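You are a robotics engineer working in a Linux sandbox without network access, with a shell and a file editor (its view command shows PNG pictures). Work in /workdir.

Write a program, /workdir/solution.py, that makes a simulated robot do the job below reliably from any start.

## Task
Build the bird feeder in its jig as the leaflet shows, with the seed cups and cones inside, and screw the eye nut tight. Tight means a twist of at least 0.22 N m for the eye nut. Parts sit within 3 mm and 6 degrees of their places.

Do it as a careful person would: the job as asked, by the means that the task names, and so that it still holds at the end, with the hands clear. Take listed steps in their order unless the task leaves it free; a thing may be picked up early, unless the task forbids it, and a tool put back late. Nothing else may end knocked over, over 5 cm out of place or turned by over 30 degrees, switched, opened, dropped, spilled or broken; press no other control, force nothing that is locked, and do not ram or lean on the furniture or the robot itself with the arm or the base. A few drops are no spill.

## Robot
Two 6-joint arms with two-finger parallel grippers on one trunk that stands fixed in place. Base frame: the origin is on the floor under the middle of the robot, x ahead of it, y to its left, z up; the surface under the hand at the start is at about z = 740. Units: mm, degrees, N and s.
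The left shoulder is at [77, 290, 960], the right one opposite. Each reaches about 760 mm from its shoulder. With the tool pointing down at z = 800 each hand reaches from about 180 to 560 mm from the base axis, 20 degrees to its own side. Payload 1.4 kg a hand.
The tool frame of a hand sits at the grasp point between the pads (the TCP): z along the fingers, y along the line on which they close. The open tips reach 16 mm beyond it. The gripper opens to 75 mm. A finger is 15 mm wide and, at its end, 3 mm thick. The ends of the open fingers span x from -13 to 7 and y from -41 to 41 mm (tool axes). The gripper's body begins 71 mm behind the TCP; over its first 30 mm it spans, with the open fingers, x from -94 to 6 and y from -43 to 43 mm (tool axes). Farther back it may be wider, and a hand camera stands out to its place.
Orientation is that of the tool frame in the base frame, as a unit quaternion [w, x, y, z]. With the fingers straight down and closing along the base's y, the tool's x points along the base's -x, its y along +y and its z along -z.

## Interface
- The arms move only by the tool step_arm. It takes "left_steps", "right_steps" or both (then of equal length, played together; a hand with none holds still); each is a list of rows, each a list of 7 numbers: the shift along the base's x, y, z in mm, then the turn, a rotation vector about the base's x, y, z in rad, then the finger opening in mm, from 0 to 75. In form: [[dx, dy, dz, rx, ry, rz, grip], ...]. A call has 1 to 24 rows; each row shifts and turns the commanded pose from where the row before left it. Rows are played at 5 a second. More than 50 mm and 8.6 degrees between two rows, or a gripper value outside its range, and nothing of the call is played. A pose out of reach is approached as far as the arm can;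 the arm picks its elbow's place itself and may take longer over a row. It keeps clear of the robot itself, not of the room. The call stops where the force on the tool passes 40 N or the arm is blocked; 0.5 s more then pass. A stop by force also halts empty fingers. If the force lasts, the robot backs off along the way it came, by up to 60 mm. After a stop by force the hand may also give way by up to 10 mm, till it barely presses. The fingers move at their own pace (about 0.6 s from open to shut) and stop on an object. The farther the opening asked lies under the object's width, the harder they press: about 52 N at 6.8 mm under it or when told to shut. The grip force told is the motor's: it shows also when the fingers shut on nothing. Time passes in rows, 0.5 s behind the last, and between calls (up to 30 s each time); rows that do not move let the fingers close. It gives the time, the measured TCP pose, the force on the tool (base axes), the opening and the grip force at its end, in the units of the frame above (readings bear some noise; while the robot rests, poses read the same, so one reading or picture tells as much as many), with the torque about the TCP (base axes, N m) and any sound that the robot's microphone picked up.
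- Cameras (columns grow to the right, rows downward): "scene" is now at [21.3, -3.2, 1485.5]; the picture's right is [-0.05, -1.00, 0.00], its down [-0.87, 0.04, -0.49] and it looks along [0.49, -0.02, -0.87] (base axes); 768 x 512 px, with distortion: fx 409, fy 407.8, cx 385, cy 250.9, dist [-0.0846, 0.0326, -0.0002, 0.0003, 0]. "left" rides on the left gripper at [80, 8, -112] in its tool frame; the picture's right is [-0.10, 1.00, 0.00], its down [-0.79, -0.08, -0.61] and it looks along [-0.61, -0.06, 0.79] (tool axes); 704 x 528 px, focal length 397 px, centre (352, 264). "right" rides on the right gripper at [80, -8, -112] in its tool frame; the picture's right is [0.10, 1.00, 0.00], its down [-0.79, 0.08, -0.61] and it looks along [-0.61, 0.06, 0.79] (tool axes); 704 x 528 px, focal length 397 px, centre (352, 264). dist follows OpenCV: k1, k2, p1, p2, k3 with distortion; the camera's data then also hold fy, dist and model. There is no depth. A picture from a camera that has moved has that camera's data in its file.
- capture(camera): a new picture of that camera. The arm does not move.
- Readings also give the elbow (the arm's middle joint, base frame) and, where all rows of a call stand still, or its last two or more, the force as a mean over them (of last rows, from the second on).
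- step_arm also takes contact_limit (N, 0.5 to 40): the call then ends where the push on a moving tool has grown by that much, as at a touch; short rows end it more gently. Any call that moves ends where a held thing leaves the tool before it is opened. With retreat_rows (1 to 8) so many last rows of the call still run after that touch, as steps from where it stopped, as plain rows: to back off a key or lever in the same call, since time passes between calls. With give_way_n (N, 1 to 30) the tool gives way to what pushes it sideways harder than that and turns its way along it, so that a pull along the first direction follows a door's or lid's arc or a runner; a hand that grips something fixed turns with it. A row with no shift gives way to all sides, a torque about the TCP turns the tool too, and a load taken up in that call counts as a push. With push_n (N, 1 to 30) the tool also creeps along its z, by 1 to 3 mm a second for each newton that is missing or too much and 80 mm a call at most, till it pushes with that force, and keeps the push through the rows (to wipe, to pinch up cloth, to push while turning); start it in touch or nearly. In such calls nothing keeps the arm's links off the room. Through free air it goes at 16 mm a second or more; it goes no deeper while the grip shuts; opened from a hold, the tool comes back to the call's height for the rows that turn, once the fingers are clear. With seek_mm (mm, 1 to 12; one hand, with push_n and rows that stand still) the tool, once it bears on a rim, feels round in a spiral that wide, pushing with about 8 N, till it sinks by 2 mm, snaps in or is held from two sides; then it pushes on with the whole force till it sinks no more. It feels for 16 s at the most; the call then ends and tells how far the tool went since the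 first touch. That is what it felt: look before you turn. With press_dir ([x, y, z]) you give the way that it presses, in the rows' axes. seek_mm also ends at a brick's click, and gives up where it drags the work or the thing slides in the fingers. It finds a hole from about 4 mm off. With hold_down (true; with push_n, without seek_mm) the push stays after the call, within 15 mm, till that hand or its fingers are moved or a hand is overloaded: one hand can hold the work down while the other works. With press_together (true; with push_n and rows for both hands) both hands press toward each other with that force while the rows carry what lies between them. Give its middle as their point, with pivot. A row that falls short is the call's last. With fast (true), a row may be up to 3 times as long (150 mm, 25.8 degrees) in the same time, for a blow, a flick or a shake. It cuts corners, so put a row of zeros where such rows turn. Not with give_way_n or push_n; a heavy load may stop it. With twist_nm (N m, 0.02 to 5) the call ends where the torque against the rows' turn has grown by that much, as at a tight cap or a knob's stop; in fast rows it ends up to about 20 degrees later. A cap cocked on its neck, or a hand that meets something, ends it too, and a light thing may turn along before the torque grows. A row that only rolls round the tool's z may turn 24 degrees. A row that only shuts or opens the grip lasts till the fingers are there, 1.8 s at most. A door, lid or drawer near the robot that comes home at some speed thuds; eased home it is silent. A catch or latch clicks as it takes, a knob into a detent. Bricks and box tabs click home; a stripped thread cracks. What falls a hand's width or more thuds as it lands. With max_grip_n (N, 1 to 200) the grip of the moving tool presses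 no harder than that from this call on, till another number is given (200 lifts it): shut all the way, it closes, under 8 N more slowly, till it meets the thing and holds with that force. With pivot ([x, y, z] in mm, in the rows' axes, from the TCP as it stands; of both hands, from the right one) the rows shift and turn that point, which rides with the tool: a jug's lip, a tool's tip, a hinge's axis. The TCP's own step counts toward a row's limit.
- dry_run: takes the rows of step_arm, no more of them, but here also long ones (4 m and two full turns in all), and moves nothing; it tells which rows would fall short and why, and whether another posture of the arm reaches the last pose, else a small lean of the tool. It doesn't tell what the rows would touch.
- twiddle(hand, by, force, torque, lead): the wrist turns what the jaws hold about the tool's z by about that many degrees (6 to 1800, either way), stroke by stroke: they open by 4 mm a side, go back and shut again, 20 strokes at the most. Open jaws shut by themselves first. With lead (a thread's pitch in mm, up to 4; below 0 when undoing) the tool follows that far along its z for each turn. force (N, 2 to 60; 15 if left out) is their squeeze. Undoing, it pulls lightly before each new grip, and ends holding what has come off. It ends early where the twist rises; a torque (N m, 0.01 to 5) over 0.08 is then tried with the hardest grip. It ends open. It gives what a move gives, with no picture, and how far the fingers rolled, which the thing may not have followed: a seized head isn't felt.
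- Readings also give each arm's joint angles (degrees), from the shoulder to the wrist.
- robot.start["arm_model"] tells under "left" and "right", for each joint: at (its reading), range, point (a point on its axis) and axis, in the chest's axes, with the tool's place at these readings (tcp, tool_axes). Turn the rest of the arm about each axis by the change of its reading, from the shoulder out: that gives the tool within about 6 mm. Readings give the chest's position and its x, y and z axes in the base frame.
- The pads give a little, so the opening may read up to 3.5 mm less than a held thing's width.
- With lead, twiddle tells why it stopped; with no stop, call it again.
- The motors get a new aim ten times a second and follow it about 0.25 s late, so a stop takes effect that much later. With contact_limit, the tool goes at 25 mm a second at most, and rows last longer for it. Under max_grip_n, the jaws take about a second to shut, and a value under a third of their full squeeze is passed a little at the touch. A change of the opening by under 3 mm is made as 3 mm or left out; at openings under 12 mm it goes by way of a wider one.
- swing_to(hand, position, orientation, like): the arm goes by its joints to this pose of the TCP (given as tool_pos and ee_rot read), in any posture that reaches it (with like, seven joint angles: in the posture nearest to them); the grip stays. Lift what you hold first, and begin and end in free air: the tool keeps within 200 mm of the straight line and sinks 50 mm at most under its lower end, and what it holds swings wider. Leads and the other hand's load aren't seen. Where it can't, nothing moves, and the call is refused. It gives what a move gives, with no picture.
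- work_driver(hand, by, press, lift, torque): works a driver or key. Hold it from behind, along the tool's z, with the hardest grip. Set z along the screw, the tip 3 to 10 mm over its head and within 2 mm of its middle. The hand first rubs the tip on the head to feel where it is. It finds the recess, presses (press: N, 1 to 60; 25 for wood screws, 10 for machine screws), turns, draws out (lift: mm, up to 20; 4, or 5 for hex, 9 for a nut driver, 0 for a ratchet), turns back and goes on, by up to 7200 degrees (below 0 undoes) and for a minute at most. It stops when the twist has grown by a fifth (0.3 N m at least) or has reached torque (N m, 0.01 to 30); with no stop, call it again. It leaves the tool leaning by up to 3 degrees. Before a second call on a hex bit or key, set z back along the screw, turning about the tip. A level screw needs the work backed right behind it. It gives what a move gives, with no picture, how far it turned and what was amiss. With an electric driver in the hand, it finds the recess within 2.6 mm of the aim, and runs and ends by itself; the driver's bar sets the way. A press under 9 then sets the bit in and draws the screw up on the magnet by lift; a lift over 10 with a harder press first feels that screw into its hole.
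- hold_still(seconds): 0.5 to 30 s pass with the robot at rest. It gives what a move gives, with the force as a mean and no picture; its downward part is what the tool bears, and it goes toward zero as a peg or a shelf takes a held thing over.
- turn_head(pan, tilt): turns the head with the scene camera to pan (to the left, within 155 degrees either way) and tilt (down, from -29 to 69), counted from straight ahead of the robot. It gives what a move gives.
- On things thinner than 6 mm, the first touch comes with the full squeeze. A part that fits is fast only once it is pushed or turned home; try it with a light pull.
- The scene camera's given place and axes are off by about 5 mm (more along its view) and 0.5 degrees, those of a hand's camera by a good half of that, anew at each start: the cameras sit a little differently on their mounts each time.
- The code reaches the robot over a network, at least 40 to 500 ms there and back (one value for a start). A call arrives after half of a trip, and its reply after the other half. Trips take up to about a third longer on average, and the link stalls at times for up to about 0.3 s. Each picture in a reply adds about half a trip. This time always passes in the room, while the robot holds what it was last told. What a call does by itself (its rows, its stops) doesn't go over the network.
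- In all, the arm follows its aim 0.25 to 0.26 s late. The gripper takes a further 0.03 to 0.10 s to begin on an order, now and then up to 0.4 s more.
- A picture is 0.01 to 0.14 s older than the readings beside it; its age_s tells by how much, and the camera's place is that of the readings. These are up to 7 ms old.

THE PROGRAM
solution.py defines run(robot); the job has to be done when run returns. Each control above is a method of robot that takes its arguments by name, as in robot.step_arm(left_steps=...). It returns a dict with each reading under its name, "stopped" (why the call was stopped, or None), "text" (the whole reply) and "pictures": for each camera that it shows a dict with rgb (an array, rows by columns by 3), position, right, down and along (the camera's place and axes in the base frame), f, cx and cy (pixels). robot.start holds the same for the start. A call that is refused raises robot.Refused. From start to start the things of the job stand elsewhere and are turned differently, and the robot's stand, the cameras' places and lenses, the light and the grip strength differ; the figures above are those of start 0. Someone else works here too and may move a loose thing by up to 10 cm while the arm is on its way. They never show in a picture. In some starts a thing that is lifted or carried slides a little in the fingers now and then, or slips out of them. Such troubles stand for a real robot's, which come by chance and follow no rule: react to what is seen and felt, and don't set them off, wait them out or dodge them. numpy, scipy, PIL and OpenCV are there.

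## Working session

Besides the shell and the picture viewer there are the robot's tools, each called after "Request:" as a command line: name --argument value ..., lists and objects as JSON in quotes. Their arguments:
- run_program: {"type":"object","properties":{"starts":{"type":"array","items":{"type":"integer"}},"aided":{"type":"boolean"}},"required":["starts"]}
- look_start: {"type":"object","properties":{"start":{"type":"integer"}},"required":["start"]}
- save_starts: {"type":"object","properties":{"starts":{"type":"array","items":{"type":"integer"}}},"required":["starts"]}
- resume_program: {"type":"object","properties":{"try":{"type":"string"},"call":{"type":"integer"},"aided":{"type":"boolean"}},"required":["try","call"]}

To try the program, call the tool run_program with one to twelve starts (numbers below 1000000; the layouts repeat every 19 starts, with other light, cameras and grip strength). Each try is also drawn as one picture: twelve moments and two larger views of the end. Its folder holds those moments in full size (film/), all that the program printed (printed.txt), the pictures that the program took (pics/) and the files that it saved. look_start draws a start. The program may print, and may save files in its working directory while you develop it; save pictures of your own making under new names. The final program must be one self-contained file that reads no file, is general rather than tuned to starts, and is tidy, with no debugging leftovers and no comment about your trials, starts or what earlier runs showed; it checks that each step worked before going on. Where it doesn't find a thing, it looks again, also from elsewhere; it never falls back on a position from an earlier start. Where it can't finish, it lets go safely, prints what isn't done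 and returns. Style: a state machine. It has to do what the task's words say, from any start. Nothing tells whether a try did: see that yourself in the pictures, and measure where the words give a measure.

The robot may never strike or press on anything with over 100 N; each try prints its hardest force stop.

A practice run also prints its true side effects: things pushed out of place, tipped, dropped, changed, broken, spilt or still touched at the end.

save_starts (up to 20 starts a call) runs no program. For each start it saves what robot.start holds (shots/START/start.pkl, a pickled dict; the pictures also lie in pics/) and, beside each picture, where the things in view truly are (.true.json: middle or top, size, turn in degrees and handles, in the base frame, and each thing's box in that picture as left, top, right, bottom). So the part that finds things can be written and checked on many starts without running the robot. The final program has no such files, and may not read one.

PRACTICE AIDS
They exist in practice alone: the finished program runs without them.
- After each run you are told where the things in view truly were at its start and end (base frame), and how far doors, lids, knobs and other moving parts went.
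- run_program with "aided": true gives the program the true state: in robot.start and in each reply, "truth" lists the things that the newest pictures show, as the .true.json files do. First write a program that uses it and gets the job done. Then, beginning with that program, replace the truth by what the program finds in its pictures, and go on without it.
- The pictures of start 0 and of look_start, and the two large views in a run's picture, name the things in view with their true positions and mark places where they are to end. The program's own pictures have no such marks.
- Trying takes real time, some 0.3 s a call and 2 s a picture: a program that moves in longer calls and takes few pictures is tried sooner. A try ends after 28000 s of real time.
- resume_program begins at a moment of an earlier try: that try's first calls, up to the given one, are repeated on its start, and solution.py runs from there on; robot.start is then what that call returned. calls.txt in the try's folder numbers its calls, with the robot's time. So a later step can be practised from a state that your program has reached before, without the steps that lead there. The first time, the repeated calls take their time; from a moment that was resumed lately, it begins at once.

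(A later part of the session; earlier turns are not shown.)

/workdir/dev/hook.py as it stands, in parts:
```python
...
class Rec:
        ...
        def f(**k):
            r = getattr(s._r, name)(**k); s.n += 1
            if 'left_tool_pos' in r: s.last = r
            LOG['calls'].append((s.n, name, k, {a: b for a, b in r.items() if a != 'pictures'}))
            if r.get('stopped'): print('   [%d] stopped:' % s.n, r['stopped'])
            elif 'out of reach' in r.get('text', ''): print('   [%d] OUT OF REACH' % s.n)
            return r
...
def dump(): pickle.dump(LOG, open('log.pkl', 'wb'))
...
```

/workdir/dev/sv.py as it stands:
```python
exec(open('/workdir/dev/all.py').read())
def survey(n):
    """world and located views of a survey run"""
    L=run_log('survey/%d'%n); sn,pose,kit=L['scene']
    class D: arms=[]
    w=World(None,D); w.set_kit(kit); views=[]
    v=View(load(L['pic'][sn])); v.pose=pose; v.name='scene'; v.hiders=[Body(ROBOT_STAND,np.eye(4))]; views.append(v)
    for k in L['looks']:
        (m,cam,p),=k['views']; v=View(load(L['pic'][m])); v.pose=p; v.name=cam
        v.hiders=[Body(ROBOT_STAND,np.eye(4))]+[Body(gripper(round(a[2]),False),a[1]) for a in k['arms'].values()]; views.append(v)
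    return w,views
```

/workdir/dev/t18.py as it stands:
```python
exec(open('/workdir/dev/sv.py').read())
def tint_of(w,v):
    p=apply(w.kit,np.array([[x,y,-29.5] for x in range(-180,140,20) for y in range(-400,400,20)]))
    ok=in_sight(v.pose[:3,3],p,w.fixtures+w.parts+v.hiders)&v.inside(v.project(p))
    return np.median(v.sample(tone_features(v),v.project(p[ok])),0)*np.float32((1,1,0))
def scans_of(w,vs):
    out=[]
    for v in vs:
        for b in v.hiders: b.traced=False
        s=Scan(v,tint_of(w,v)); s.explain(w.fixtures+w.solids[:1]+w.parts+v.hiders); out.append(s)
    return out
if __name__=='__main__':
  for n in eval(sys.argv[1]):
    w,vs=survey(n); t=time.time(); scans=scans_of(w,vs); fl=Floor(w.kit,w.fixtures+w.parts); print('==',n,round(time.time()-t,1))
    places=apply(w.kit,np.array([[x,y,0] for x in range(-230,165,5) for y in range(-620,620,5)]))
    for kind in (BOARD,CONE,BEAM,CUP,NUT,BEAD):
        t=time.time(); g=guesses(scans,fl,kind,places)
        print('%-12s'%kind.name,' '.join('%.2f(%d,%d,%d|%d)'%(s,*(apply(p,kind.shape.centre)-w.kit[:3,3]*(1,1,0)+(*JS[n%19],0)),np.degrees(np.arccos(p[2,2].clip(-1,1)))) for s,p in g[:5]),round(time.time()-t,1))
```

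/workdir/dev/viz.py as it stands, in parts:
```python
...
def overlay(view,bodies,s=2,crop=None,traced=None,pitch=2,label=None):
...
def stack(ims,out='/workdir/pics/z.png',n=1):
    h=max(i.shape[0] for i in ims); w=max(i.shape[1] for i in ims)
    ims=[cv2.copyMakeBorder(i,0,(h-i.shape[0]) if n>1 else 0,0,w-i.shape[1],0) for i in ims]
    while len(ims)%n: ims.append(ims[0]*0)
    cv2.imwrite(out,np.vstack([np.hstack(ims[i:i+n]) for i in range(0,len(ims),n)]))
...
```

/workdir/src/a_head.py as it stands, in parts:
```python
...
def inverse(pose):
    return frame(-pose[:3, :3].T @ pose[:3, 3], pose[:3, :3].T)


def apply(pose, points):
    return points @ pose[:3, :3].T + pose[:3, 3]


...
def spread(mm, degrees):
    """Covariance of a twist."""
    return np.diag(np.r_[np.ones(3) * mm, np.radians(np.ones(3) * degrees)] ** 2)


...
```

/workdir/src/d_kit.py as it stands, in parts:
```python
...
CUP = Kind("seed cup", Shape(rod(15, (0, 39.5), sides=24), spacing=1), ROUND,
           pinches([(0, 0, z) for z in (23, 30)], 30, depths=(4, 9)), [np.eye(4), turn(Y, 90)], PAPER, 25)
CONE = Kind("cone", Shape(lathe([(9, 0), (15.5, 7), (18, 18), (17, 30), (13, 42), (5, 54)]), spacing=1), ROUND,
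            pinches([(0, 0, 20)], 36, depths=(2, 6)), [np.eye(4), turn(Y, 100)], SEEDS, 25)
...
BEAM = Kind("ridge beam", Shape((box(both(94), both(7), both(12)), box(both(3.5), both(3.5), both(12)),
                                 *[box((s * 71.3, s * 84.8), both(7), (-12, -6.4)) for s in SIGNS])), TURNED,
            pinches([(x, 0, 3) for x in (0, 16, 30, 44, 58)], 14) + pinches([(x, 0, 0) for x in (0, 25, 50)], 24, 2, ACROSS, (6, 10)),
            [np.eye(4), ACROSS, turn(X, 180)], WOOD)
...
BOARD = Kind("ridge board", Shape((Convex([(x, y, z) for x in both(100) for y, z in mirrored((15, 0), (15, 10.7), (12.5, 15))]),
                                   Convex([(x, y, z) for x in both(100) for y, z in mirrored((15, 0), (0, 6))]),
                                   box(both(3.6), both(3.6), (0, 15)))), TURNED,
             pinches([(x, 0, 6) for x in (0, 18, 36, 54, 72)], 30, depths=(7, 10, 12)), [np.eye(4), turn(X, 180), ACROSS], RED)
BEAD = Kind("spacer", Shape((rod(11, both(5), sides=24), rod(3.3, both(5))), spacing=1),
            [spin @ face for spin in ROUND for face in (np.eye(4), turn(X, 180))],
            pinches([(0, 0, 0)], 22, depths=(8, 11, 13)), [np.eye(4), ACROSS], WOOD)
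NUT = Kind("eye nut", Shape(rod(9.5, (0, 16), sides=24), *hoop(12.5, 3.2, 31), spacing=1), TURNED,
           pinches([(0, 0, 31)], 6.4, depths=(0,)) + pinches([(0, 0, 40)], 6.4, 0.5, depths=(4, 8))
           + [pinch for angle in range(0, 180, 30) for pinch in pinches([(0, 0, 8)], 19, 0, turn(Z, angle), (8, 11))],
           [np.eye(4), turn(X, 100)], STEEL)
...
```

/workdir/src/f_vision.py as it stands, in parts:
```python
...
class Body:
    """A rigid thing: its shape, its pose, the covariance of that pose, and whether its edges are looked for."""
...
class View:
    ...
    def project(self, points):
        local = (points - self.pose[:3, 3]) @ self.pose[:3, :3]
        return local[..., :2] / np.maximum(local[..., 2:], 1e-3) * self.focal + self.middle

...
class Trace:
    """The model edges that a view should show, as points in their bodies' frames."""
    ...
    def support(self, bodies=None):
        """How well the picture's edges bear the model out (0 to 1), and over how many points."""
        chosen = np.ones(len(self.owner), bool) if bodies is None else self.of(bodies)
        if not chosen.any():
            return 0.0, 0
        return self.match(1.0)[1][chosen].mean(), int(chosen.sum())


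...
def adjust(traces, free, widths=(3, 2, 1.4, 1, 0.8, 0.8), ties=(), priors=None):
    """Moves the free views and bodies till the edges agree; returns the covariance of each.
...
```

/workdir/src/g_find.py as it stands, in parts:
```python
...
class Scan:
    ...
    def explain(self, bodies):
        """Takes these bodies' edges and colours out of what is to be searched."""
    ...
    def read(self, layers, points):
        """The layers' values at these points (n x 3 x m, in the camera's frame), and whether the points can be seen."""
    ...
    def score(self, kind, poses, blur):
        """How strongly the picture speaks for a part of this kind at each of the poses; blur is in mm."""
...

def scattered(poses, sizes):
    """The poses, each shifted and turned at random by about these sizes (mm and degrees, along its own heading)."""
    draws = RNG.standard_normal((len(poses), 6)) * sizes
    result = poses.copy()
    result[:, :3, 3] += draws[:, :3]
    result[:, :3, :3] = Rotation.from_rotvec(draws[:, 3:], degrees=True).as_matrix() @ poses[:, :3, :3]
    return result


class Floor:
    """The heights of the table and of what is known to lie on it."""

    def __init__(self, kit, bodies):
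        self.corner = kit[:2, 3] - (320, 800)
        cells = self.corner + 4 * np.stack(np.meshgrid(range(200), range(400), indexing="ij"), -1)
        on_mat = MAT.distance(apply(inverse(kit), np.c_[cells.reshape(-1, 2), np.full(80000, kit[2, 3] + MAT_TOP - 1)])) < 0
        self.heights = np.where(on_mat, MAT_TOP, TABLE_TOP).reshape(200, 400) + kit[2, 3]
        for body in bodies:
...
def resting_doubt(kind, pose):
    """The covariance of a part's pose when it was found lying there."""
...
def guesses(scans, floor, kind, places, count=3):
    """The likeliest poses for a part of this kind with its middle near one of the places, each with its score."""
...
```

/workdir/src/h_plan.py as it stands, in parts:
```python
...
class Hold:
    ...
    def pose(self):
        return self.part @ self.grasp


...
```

```bash
cd /workdir && cat >> src/g_find.py <<'E'


def fitted(scans, kind, pose):
    """A guess brought onto the pictures' edges: how strongly they speak for it, and the body."""
    body = Body(kind.shape, pose, resting_doubt(kind, pose))
    priors = {body: pose}
    for widths in ((2.5, 1.8, 1.3), (1.3, 1, 1)):
        traces = [Trace(scan.view, [*scan.bodies, body], [body], 2) for scan in scans]
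        cov = adjust(traces, [body], widths, priors=priors)[body]
    body.cov = cov + spread(0.7, 1)
    shares, counts = np.array([trace.support() for trace in traces]).T
    scores = [scan.score(kind, body.pose[None], 1.2)[0] for scan in scans]
    return sum(scores) + 2 * (shares - 0.35) @ counts / max(counts.max(), 1), body


def best_guess(scans, floor, kind, places):
    """The score and the body of the part of this kind that the pictures show best near the places."""
    found = guesses(scans, floor, kind, places)
    return max((fitted(scans, kind, pose) for score, pose in found if score >= min(0.7 * found[0][0], found[0][0])), key=lambda fit: fit[0])
E
python3 - <<'E'
p='/workdir/src/g_find.py'; s=open(p).read()
a=s.index('def scattered'); b=s.index('class Floor'); s=s[:a]+s[b:]
open(p,'w').write(s)
E
cat > dev/t19.py <<'E'
__name__='x'; exec(open('/workdir/dev/t18.py').read())
ims=[]; OUT={}
for n in eval(sys.argv[1]):
    w,vs=survey(n); t=time.time(); scans=scans_of(w,vs); txt=''
    places=apply(w.kit,np.array([[x,y,0] for x in range(-230,165,5) for y in range(-620,620,5)])); found=[]
    for kind in (BOARD,CONE,CONE,BEAM,CUP,CUP,NUT,BEAD):
        fl=Floor(w.kit,w.fixtures+w.parts+[b for k,b in found])
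        s,b=best_guess(scans,fl,kind,places); p=b.pose; found.append((kind,b))
        txt+=' %s %.1f(%d,%d,%d|%d)'%(kind.name[-4:],s,*(apply(p,kind.shape.centre)-w.kit[:3,3]*(1,1,0)+(*JS[n%19],0)),np.degrees(np.arccos(p[2,2].clip(-1,1))))
        c=apply(p,kind.shape.centre); best=max(scans,key=lambda sc:len(Trace(sc.view,sc.bodies+[b],[b],2).owner)); v=best.view
        px=v.project(c).astype(int); r=int(min(kind.shape.radius*1.15+4,110)*v.focal[0]/np.linalg.norm(c-v.pose[:3,3])); x0,y0=np.clip(px-r,0,v.size-2*r)
        ims.append(cv2.resize(overlay(v,best.bodies+[b],max(170//(2*r),1)+(r>40),(x0,y0,x0+2*r,y0+2*r),[b],3),(170,170),interpolation=cv2.INTER_AREA))
        for sc in scans: sc.explain([b])
    print(n,txt,round(time.time()-t),flush=True); OUT[n]=[(k.name,inverse(w.kit)@b.pose) for k,b in found]
stack(ims,sys.argv[2],8); pickle.dump(OUT,open(sys.argv[2][:-4]+'.pkl','wb'))
E
export OMP_NUM_THREADS=1; python3 dev/t19.py "range(19,29)" pics/z.png > /tmp/a.txt & python3 dev/t19.py "range(29,38)" pics/y.png > /tmp/b.txt; wait; cat /tmp/a.txt /tmp/b.txt
```

```text
19  oard 5.9(443,392,752|162) cone 2.8(273,-306,773|2) cone 2.5(275,-447,773|0) beam 3.7(480,-433,770|179)  cup 3.2(278,238,765|1)  cup 2.3(289,397,759|4)  nut 0.6(547,-274,882|2) acer 3.8(335,-429,754|0) 8
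20  oard 5.3(475,427,752|2) cone 4.2(427,-213,773|1) cone 2.6(339,51,774|1) beam 3.6(535,-383,770|179)  cup 5.3(371,-22,765|2)  cup 3.1(349,374,767|1)  nut 2.0(523,-447,753|98) acer 5.6(449,-416,753|1) 7
21  oard 5.1(484,360,757|173) cone 2.8(284,-178,772|1) cone 2.4(264,10,774|0) beam 4.3(492,-436,769|11)  cup 3.0(358,373,754|85)  cup 2.2(273,385,759|2)  nut 0.2(314,167,779|2) acer 3.2(387,-480,753|1) 7
22  oard 4.7(517,428,752|177) cone 3.3(353,-158,773|1) cone 3.3(313,-76,772|1) beam 4.3(464,-426,758|6)  cup 3.4(444,457,758|2)  cup 2.9(299,25,765|0)  nut 1.6(303,-397,754|101) acer 3.0(298,-458,745|0) 7
23  oard 4.0(590,276,759|173) cone 3.9(365,-132,773|3) cone 2.6(321,-228,776|2) beam 3.8(536,-483,770|179)  cup 2.8(342,183,766|2)  cup 1.7(672,30,755|89)  nut 2.7(666,74,760|3) acer 3.3(527,-565,745|0) 7
24  oard 4.6(521,512,745|179) cone 2.6(223,8,773|1) cone 2.9(238,127,777|1) beam 3.7(433,-284,769|173)  cup 3.4(246,444,767|1)  cup 2.3(323,560,759|4)  nut 0.6(370,-352,763|1) acer 3.7(257,-193,754|2) 7
25  oard 5.7(452,530,752|165) cone 4.3(560,-14,774|3) cone 3.0(342,-115,774|2) beam 3.8(488,-282,770|179)  cup 2.4(582,530,760|1)  cup 2.4(234,425,762|2)  nut 2.7(487,-349,752|99) acer 3.0(388,-363,744|0) 7
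26  oard 4.6(333,447,747|178) cone 3.3(274,-107,772|1) cone 2.3(208,-416,774|1) beam 3.3(413,-430,761|3)  cup 3.2(334,370,767|1)  cup 0.8(429,-250,777|90)  nut 2.2(278,-379,771|1) acer 3.9(279,-281,754|1) 7
27  oard 4.4(440,266,761|176) cone 2.8(341,-208,775|1) cone 2.5(377,-46,776|0) beam 2.8(574,-511,759|2)  cup 3.8(484,370,758|5)  cup 2.0(420,383,759|5)  nut 1.1(363,-371,755|99) acer 3.7(442,-527,752|1) 7
28  oard 4.8(475,422,751|176) cone 3.1(270,-271,773|1) cone 2.4(340,-493,767|2) beam 5.0(453,-430,755|91)  cup 2.9(314,76,764|1)  cup 2.7(262,344,766|2)  nut 2.2(300,-347,755|98) acer 3.4(357,-316,754|0) 7
29  oard 4.0(434,406,761|178) cone 3.8(266,38,773|3) cone 2.6(261,-194,776|1) beam 4.4(435,-333,770|0)  cup 3.5(365,522,757|3)  cup 2.6(245,475,750|94)  nut 1.8(227,-428,748|99) acer 4.1(232,-292,754|4) 8
30  oard 3.0(337,416,756|165) cone 2.6(375,-238,772|2) cone 1.5(237,-174,766|1) beam 3.3(485,-383,769|0)  cup 3.8(491,455,758|5)  cup 2.1(235,62,758|0)  nut 1.6(428,-439,754|101) acer 2.4(332,-463,745|0) 7
31  oard 5.3(408,337,748|176) cone 2.0(237,-333,767|1) cone 1.6(235,-80,766|2) beam 3.8(484,-483,769|179)  cup 2.6(527,347,758|2)  cup 2.0(304,347,758|2)  nut 2.7(416,-542,752|98) acer 3.1(350,-525,753|1) 7
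32  oard 3.8(533,407,760|177) cone 3.1(348,-108,772|1) cone 2.6(311,-41,774|1) beam 2.6(550,-353,768|2)  cup 3.3(472,495,758|1)  cup 2.6(360,498,760|0)  nut 1.5(341,-390,754|97) acer 3.7(410,-261,754|0) 7
33  oard 3.8(302,243,757|177) cone 3.5(353,-111,773|0) cone 2.1(393,-593,766|3) beam 3.7(575,-534,759|1)  cup 3.3(370,208,766|2)  cup 3.4(423,336,758|5)  nut 2.3(345,-475,755|99) acer 3.7(334,-401,754|1) 7
34  oard 4.0(539,307,758|175) cone 4.1(604,6,773|1) cone 2.5(344,-311,773|2) beam 3.2(534,-433,770|179)  cup 3.6(522,408,758|3)  cup 1.1(282,121,755|90)  nut 2.7(465,-508,747|98) acer 2.5(401,-497,750|90) 7
35  oard 4.3(484,356,766|0) cone 3.0(331,-158,773|3) cone 2.8(266,-77,773|1) beam 4.3(483,-383,770|0)  cup 2.9(352,440,759|5)  cup 2.5(436,432,757|1)  nut 1.1(360,-412,756|97) acer 3.8(424,-418,752|0) 7
36  oard 3.9(502,477,749|178) cone 3.2(257,-24,773|2) cone 2.8(220,-267,772|2) beam 4.2(433,-333,770|1)  cup 3.1(321,509,758|2)  cup 2.7(263,105,765|2)  nut 2.1(271,-364,753|102) acer 2.5(363,-403,745|0) 7
37  oard 4.6(476,525,747|163) cone 2.9(297,8,772|0) cone 2.2(298,395,773|3) beam 4.5(487,-282,770|0)  cup 3.2(273,552,759|4)  cup 0.6(607,33,753|90)  nut 1.1(451,-315,770|2) acer 3.8(448,-362,745|0) 7
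```

View /workdir/pics/z.png

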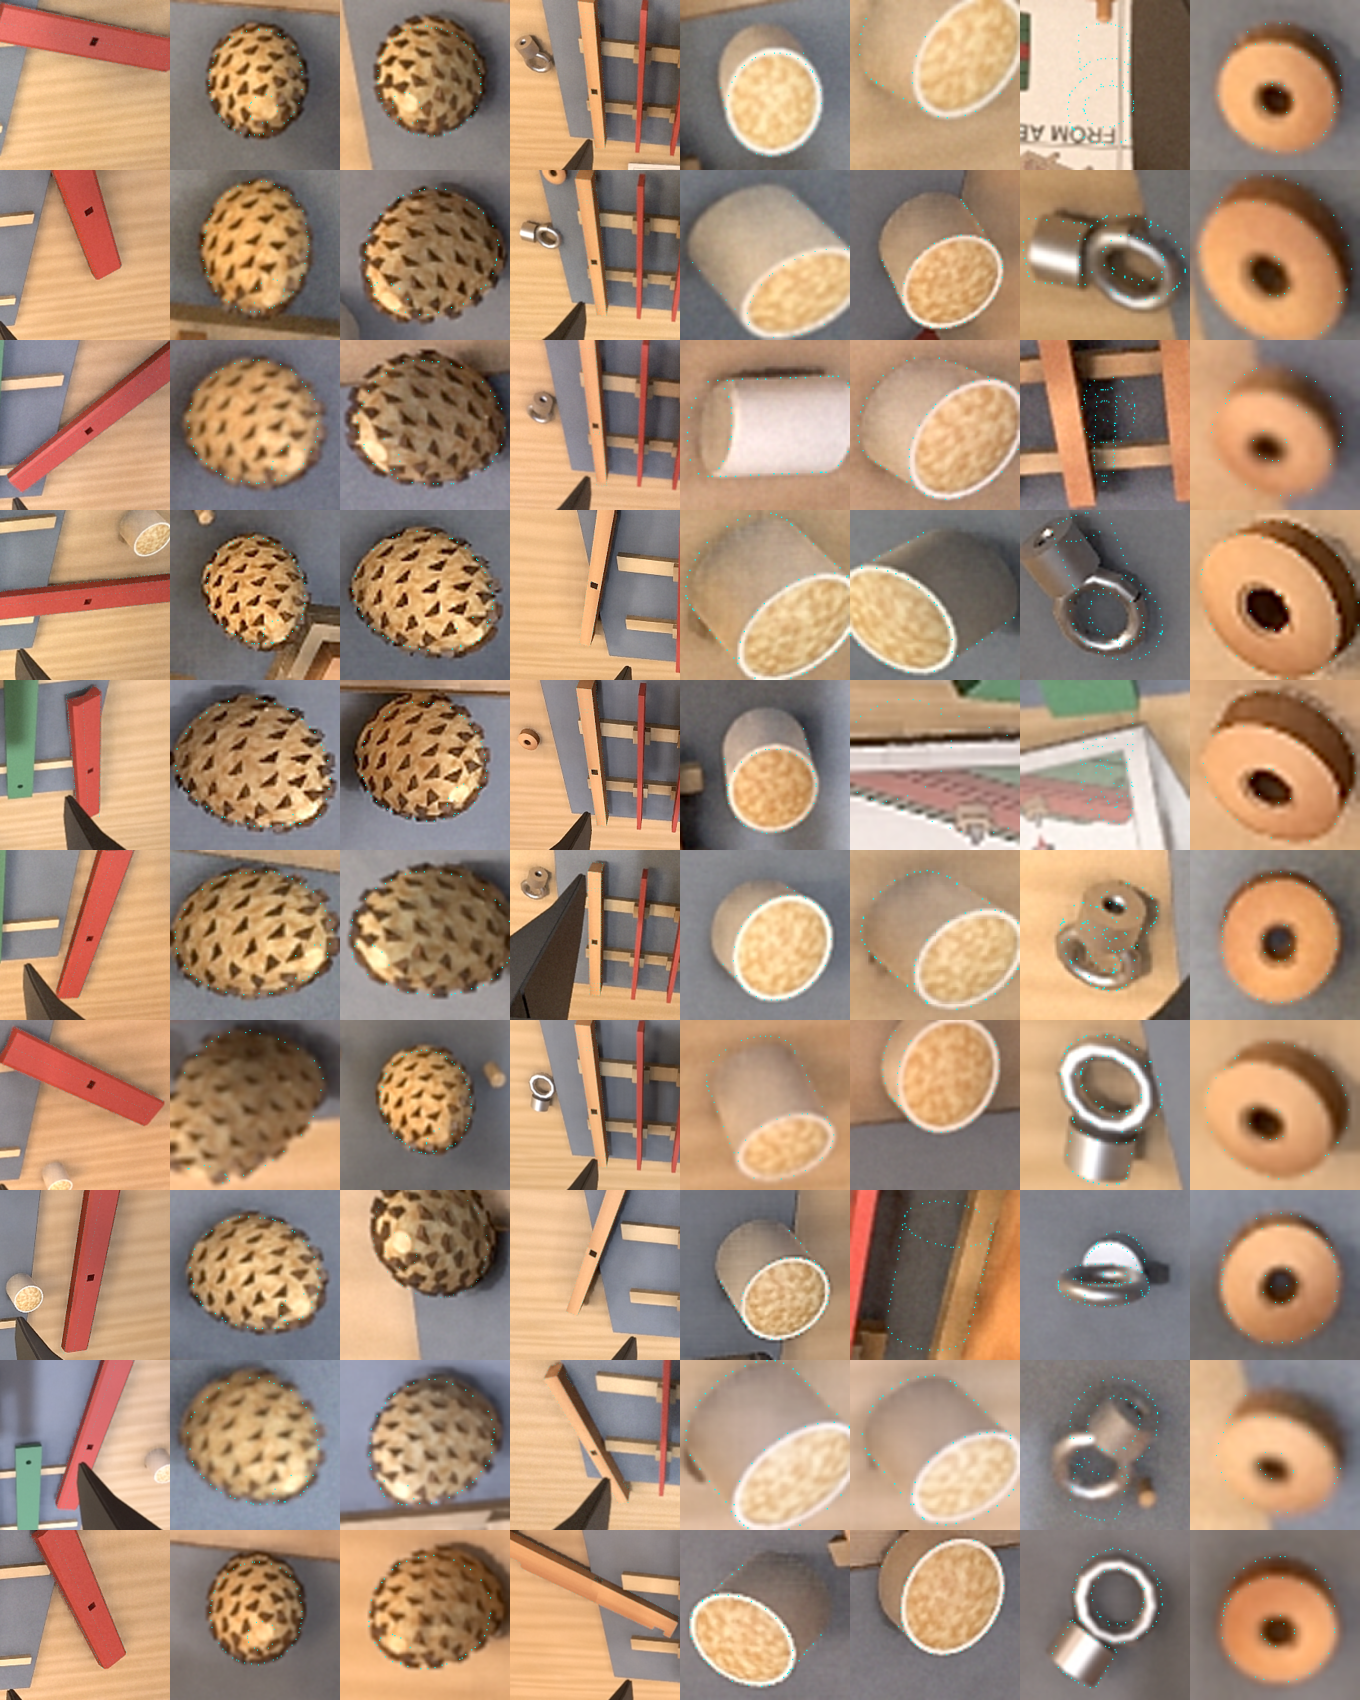

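View /workdir/pics/y.png

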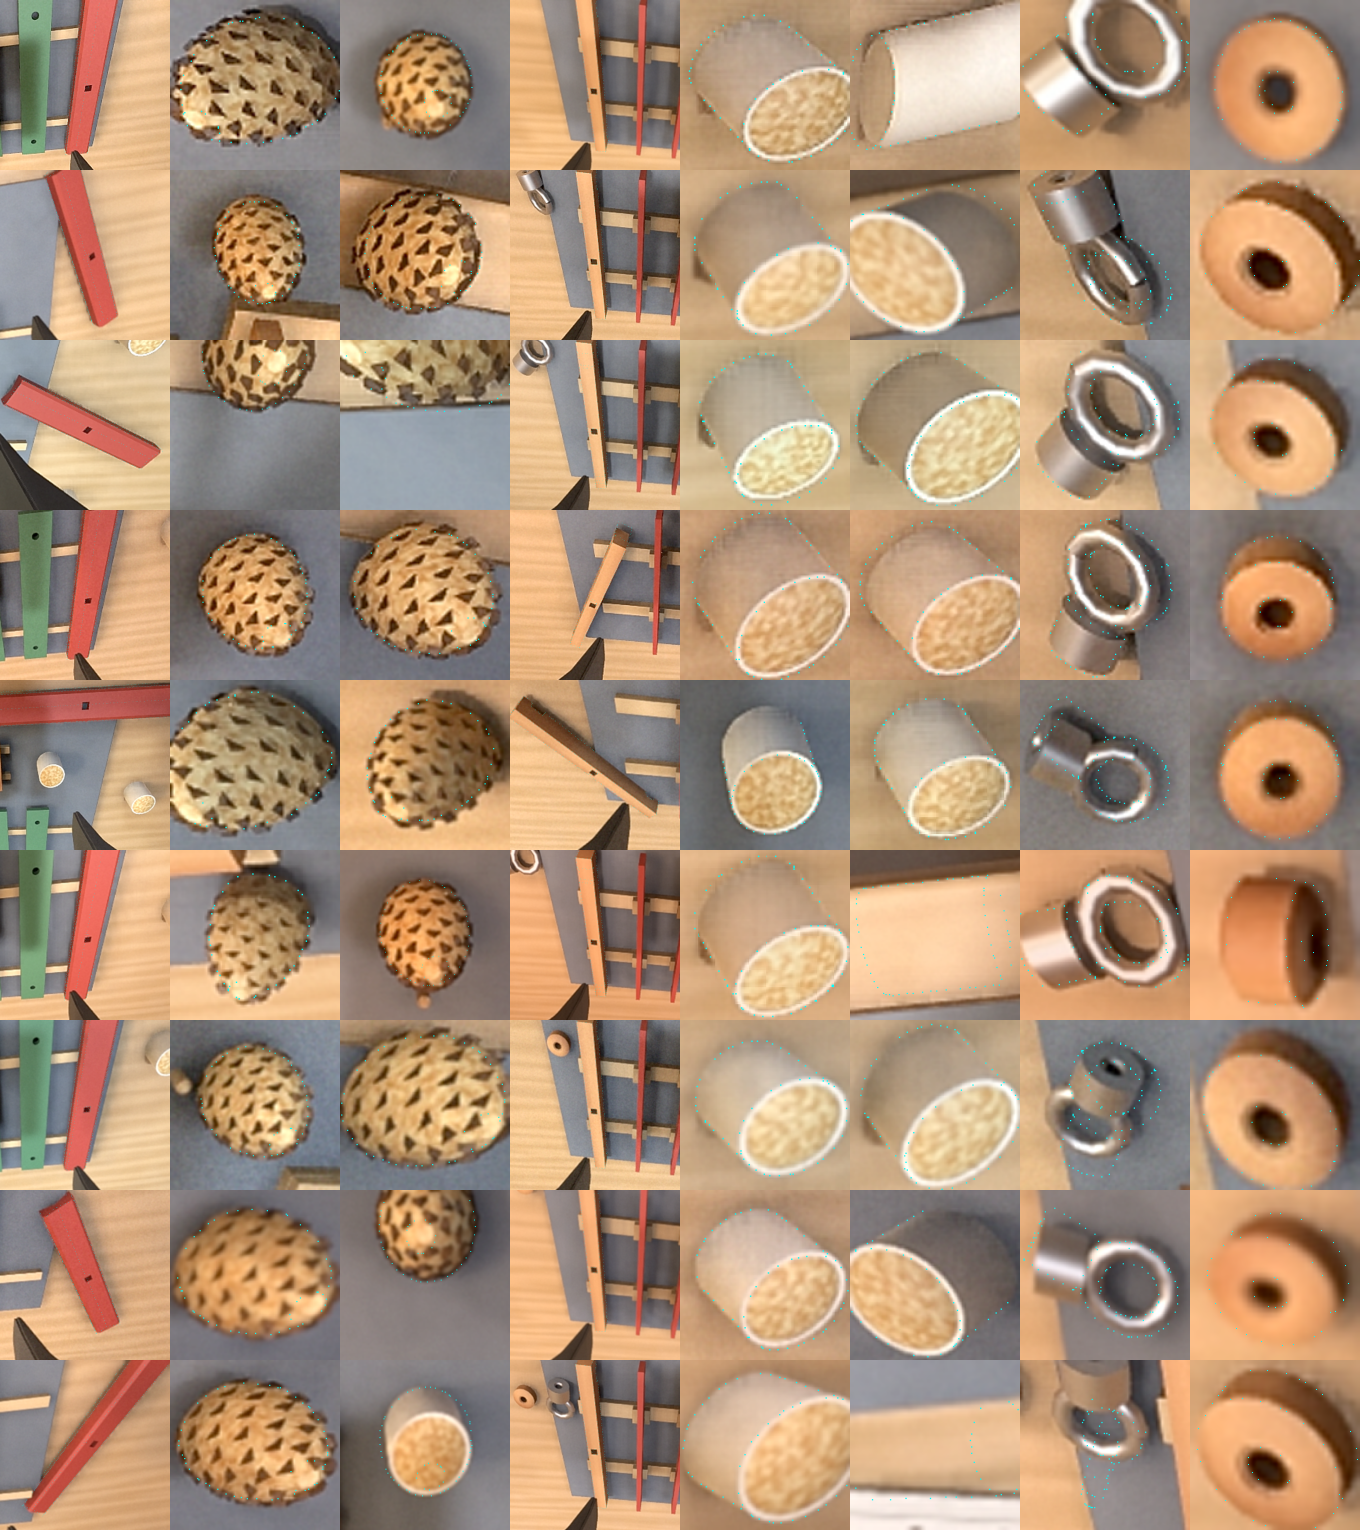

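```bash
cd /workdir && wc -l src/*.py dev/*.py && cat dev/mk.sh dev/hook.py dev/all.py
```

```text
    89 src/a_head.py
   154 src/b_shapes.py
   102 src/c_arm.py
   163 src/d_kit.py
   153 src/e_drive.py
   242 src/f_vision.py
   178 src/g_find.py
   165 src/g_world.py
   231 src/h_plan.py
    68 src/i_hands.py
     4 dev/all.py
    28 dev/ba.py
    35 dev/base0.py
    23 dev/base1.py
    14 dev/cam.py
    22 dev/fake.py
    41 dev/fitpar.py
    42 dev/hook.py
    29 dev/kin.py
    48 dev/model.py
    14 dev/mos.py
    36 dev/p1.py
    11 dev/sv.py
    20 dev/t1.py
     8 dev/t10.py
    15 dev/t11.py
     5 dev/t12.py
    13 dev/t13.py
    13 dev/t14.py
    11 dev/t15.py
    50 dev/t16.py
    31 dev/t17.py
    18 dev/t18.py
    15 dev/t19.py
    17 dev/t2.py
    12 dev/t3.py
    15 dev/t4.py
    27 dev/t5.py
    24 dev/t6.py
    13 dev/t7.py
    33 dev/t8.py
    11 dev/t9.py
    23 dev/viz.py
    14 dev/x1.py
    30 dev/x2.py
    15 dev/x3.py
    30 dev/xb.py
    17 dev/zoom.py
  2372 total
#!/bin/bash
cd /workdir; cat "$@" > solution.py; python3 -c "
import runpy; g=runpy.run_path('solution.py'); assert 'run' in g; print('ok')"; python3 -m pyflakes solution.py 2>/dev/null | grep -i undefined; true


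# ---- development only
import pickle, time, traceback
np.set_printoptions(precision=2, suppress=True, linewidth=220)
LOG = {'calls': [], 'looks': []}
class Rec:
    def __init__(s, robot): s._r = robot; s.start = robot.start; s.Refused = robot.Refused; s.n = 0; s.last = robot.start
    def __getattr__(s, name):
        def f(**k):
            r = getattr(s._r, name)(**k); s.n += 1
            if 'left_tool_pos' in r: s.last = r
            LOG['calls'].append((s.n, name, k, {a: b for a, b in r.items() if a != 'pictures'}))
            if r.get('stopped'): print('   [%d] stopped:' % s.n, r['stopped'])
            elif 'out of reach' in r.get('text', ''): print('   [%d] OUT OF REACH' % s.n)
            return r
        return f
_capture = World.capture
def capture(self, camera):
    v = _capture(self, camera); v.n = self.robot.n; v.camera = camera; return v
World.capture = capture
_look = World.look
def look(self, arms, *focus):
    before = {a: a.camera() for a in arms}; pre = [p.holder.pose @ p.in_hand if p.holder else p.pose for p in focus]; t = time.process_time()
    out = _look(self, arms, *focus); views, traces = self.last
    txt = ''
    for k, (a, v) in enumerate(views.items()):
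        e = twist_between(before[a][0], v.pose); su = traces[2 * k].support()
        txt += ' %s#%d d%.1f/%.2f s%.2f(%d)' % (a.hand[0], v.n, np.linalg.norm(e[:3]), np.degrees(np.linalg.norm(e[3:])), su[0], su[1])
    for p, b, s in zip(focus, pre, out):
        txt += ' | %s %s s%.2f' % (p.kind.name, twist_between(b, p.pose) * [1, 1, 1, 57.3, 57.3, 57.3], s)
    print('   look' + txt, '%.1fs' % (time.process_time() - t))
    LOG['looks'].append(dict(views=[(v.n, v.camera, v.pose) for v in views.values()], kit=self.kit,
        parts=[(p.kind.name, p.pose, p in focus) for p in self.parts], arms={a.hand: (a.q, a.pose, a.width, a.mount, a.state.copy()) for a in self.drive.arms},
        before={a.hand: before[a][:2] for a in arms}))
    return out
World.look = look
def dump(): pickle.dump(LOG, open('log.pkl', 'wb'))
def run(robot):
    try: main(Rec(robot))
    except Exception: print(traceback.format_exc())
    dump()
import glob as _g
for _f in sorted(_g.glob('/workdir/src/*.py')): exec(compile(open(_f).read(),_f,'exec'))
exec(open('/workdir/dev/viz.py').read())
JS={0:(445,-75),2:(445,-75),1:(495,-25),3:(445,-25),9:(445,-25),11:(445,-25),16:(445,-25),4:(495,-125),8:(495,-125),14:(495,-125),5:(395,75),6:(445,75),18:(445,75),7:(395,-25),10:(395,25),17:(395,25),12:(445,-125),13:(495,25),15:(495,-75)}
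```

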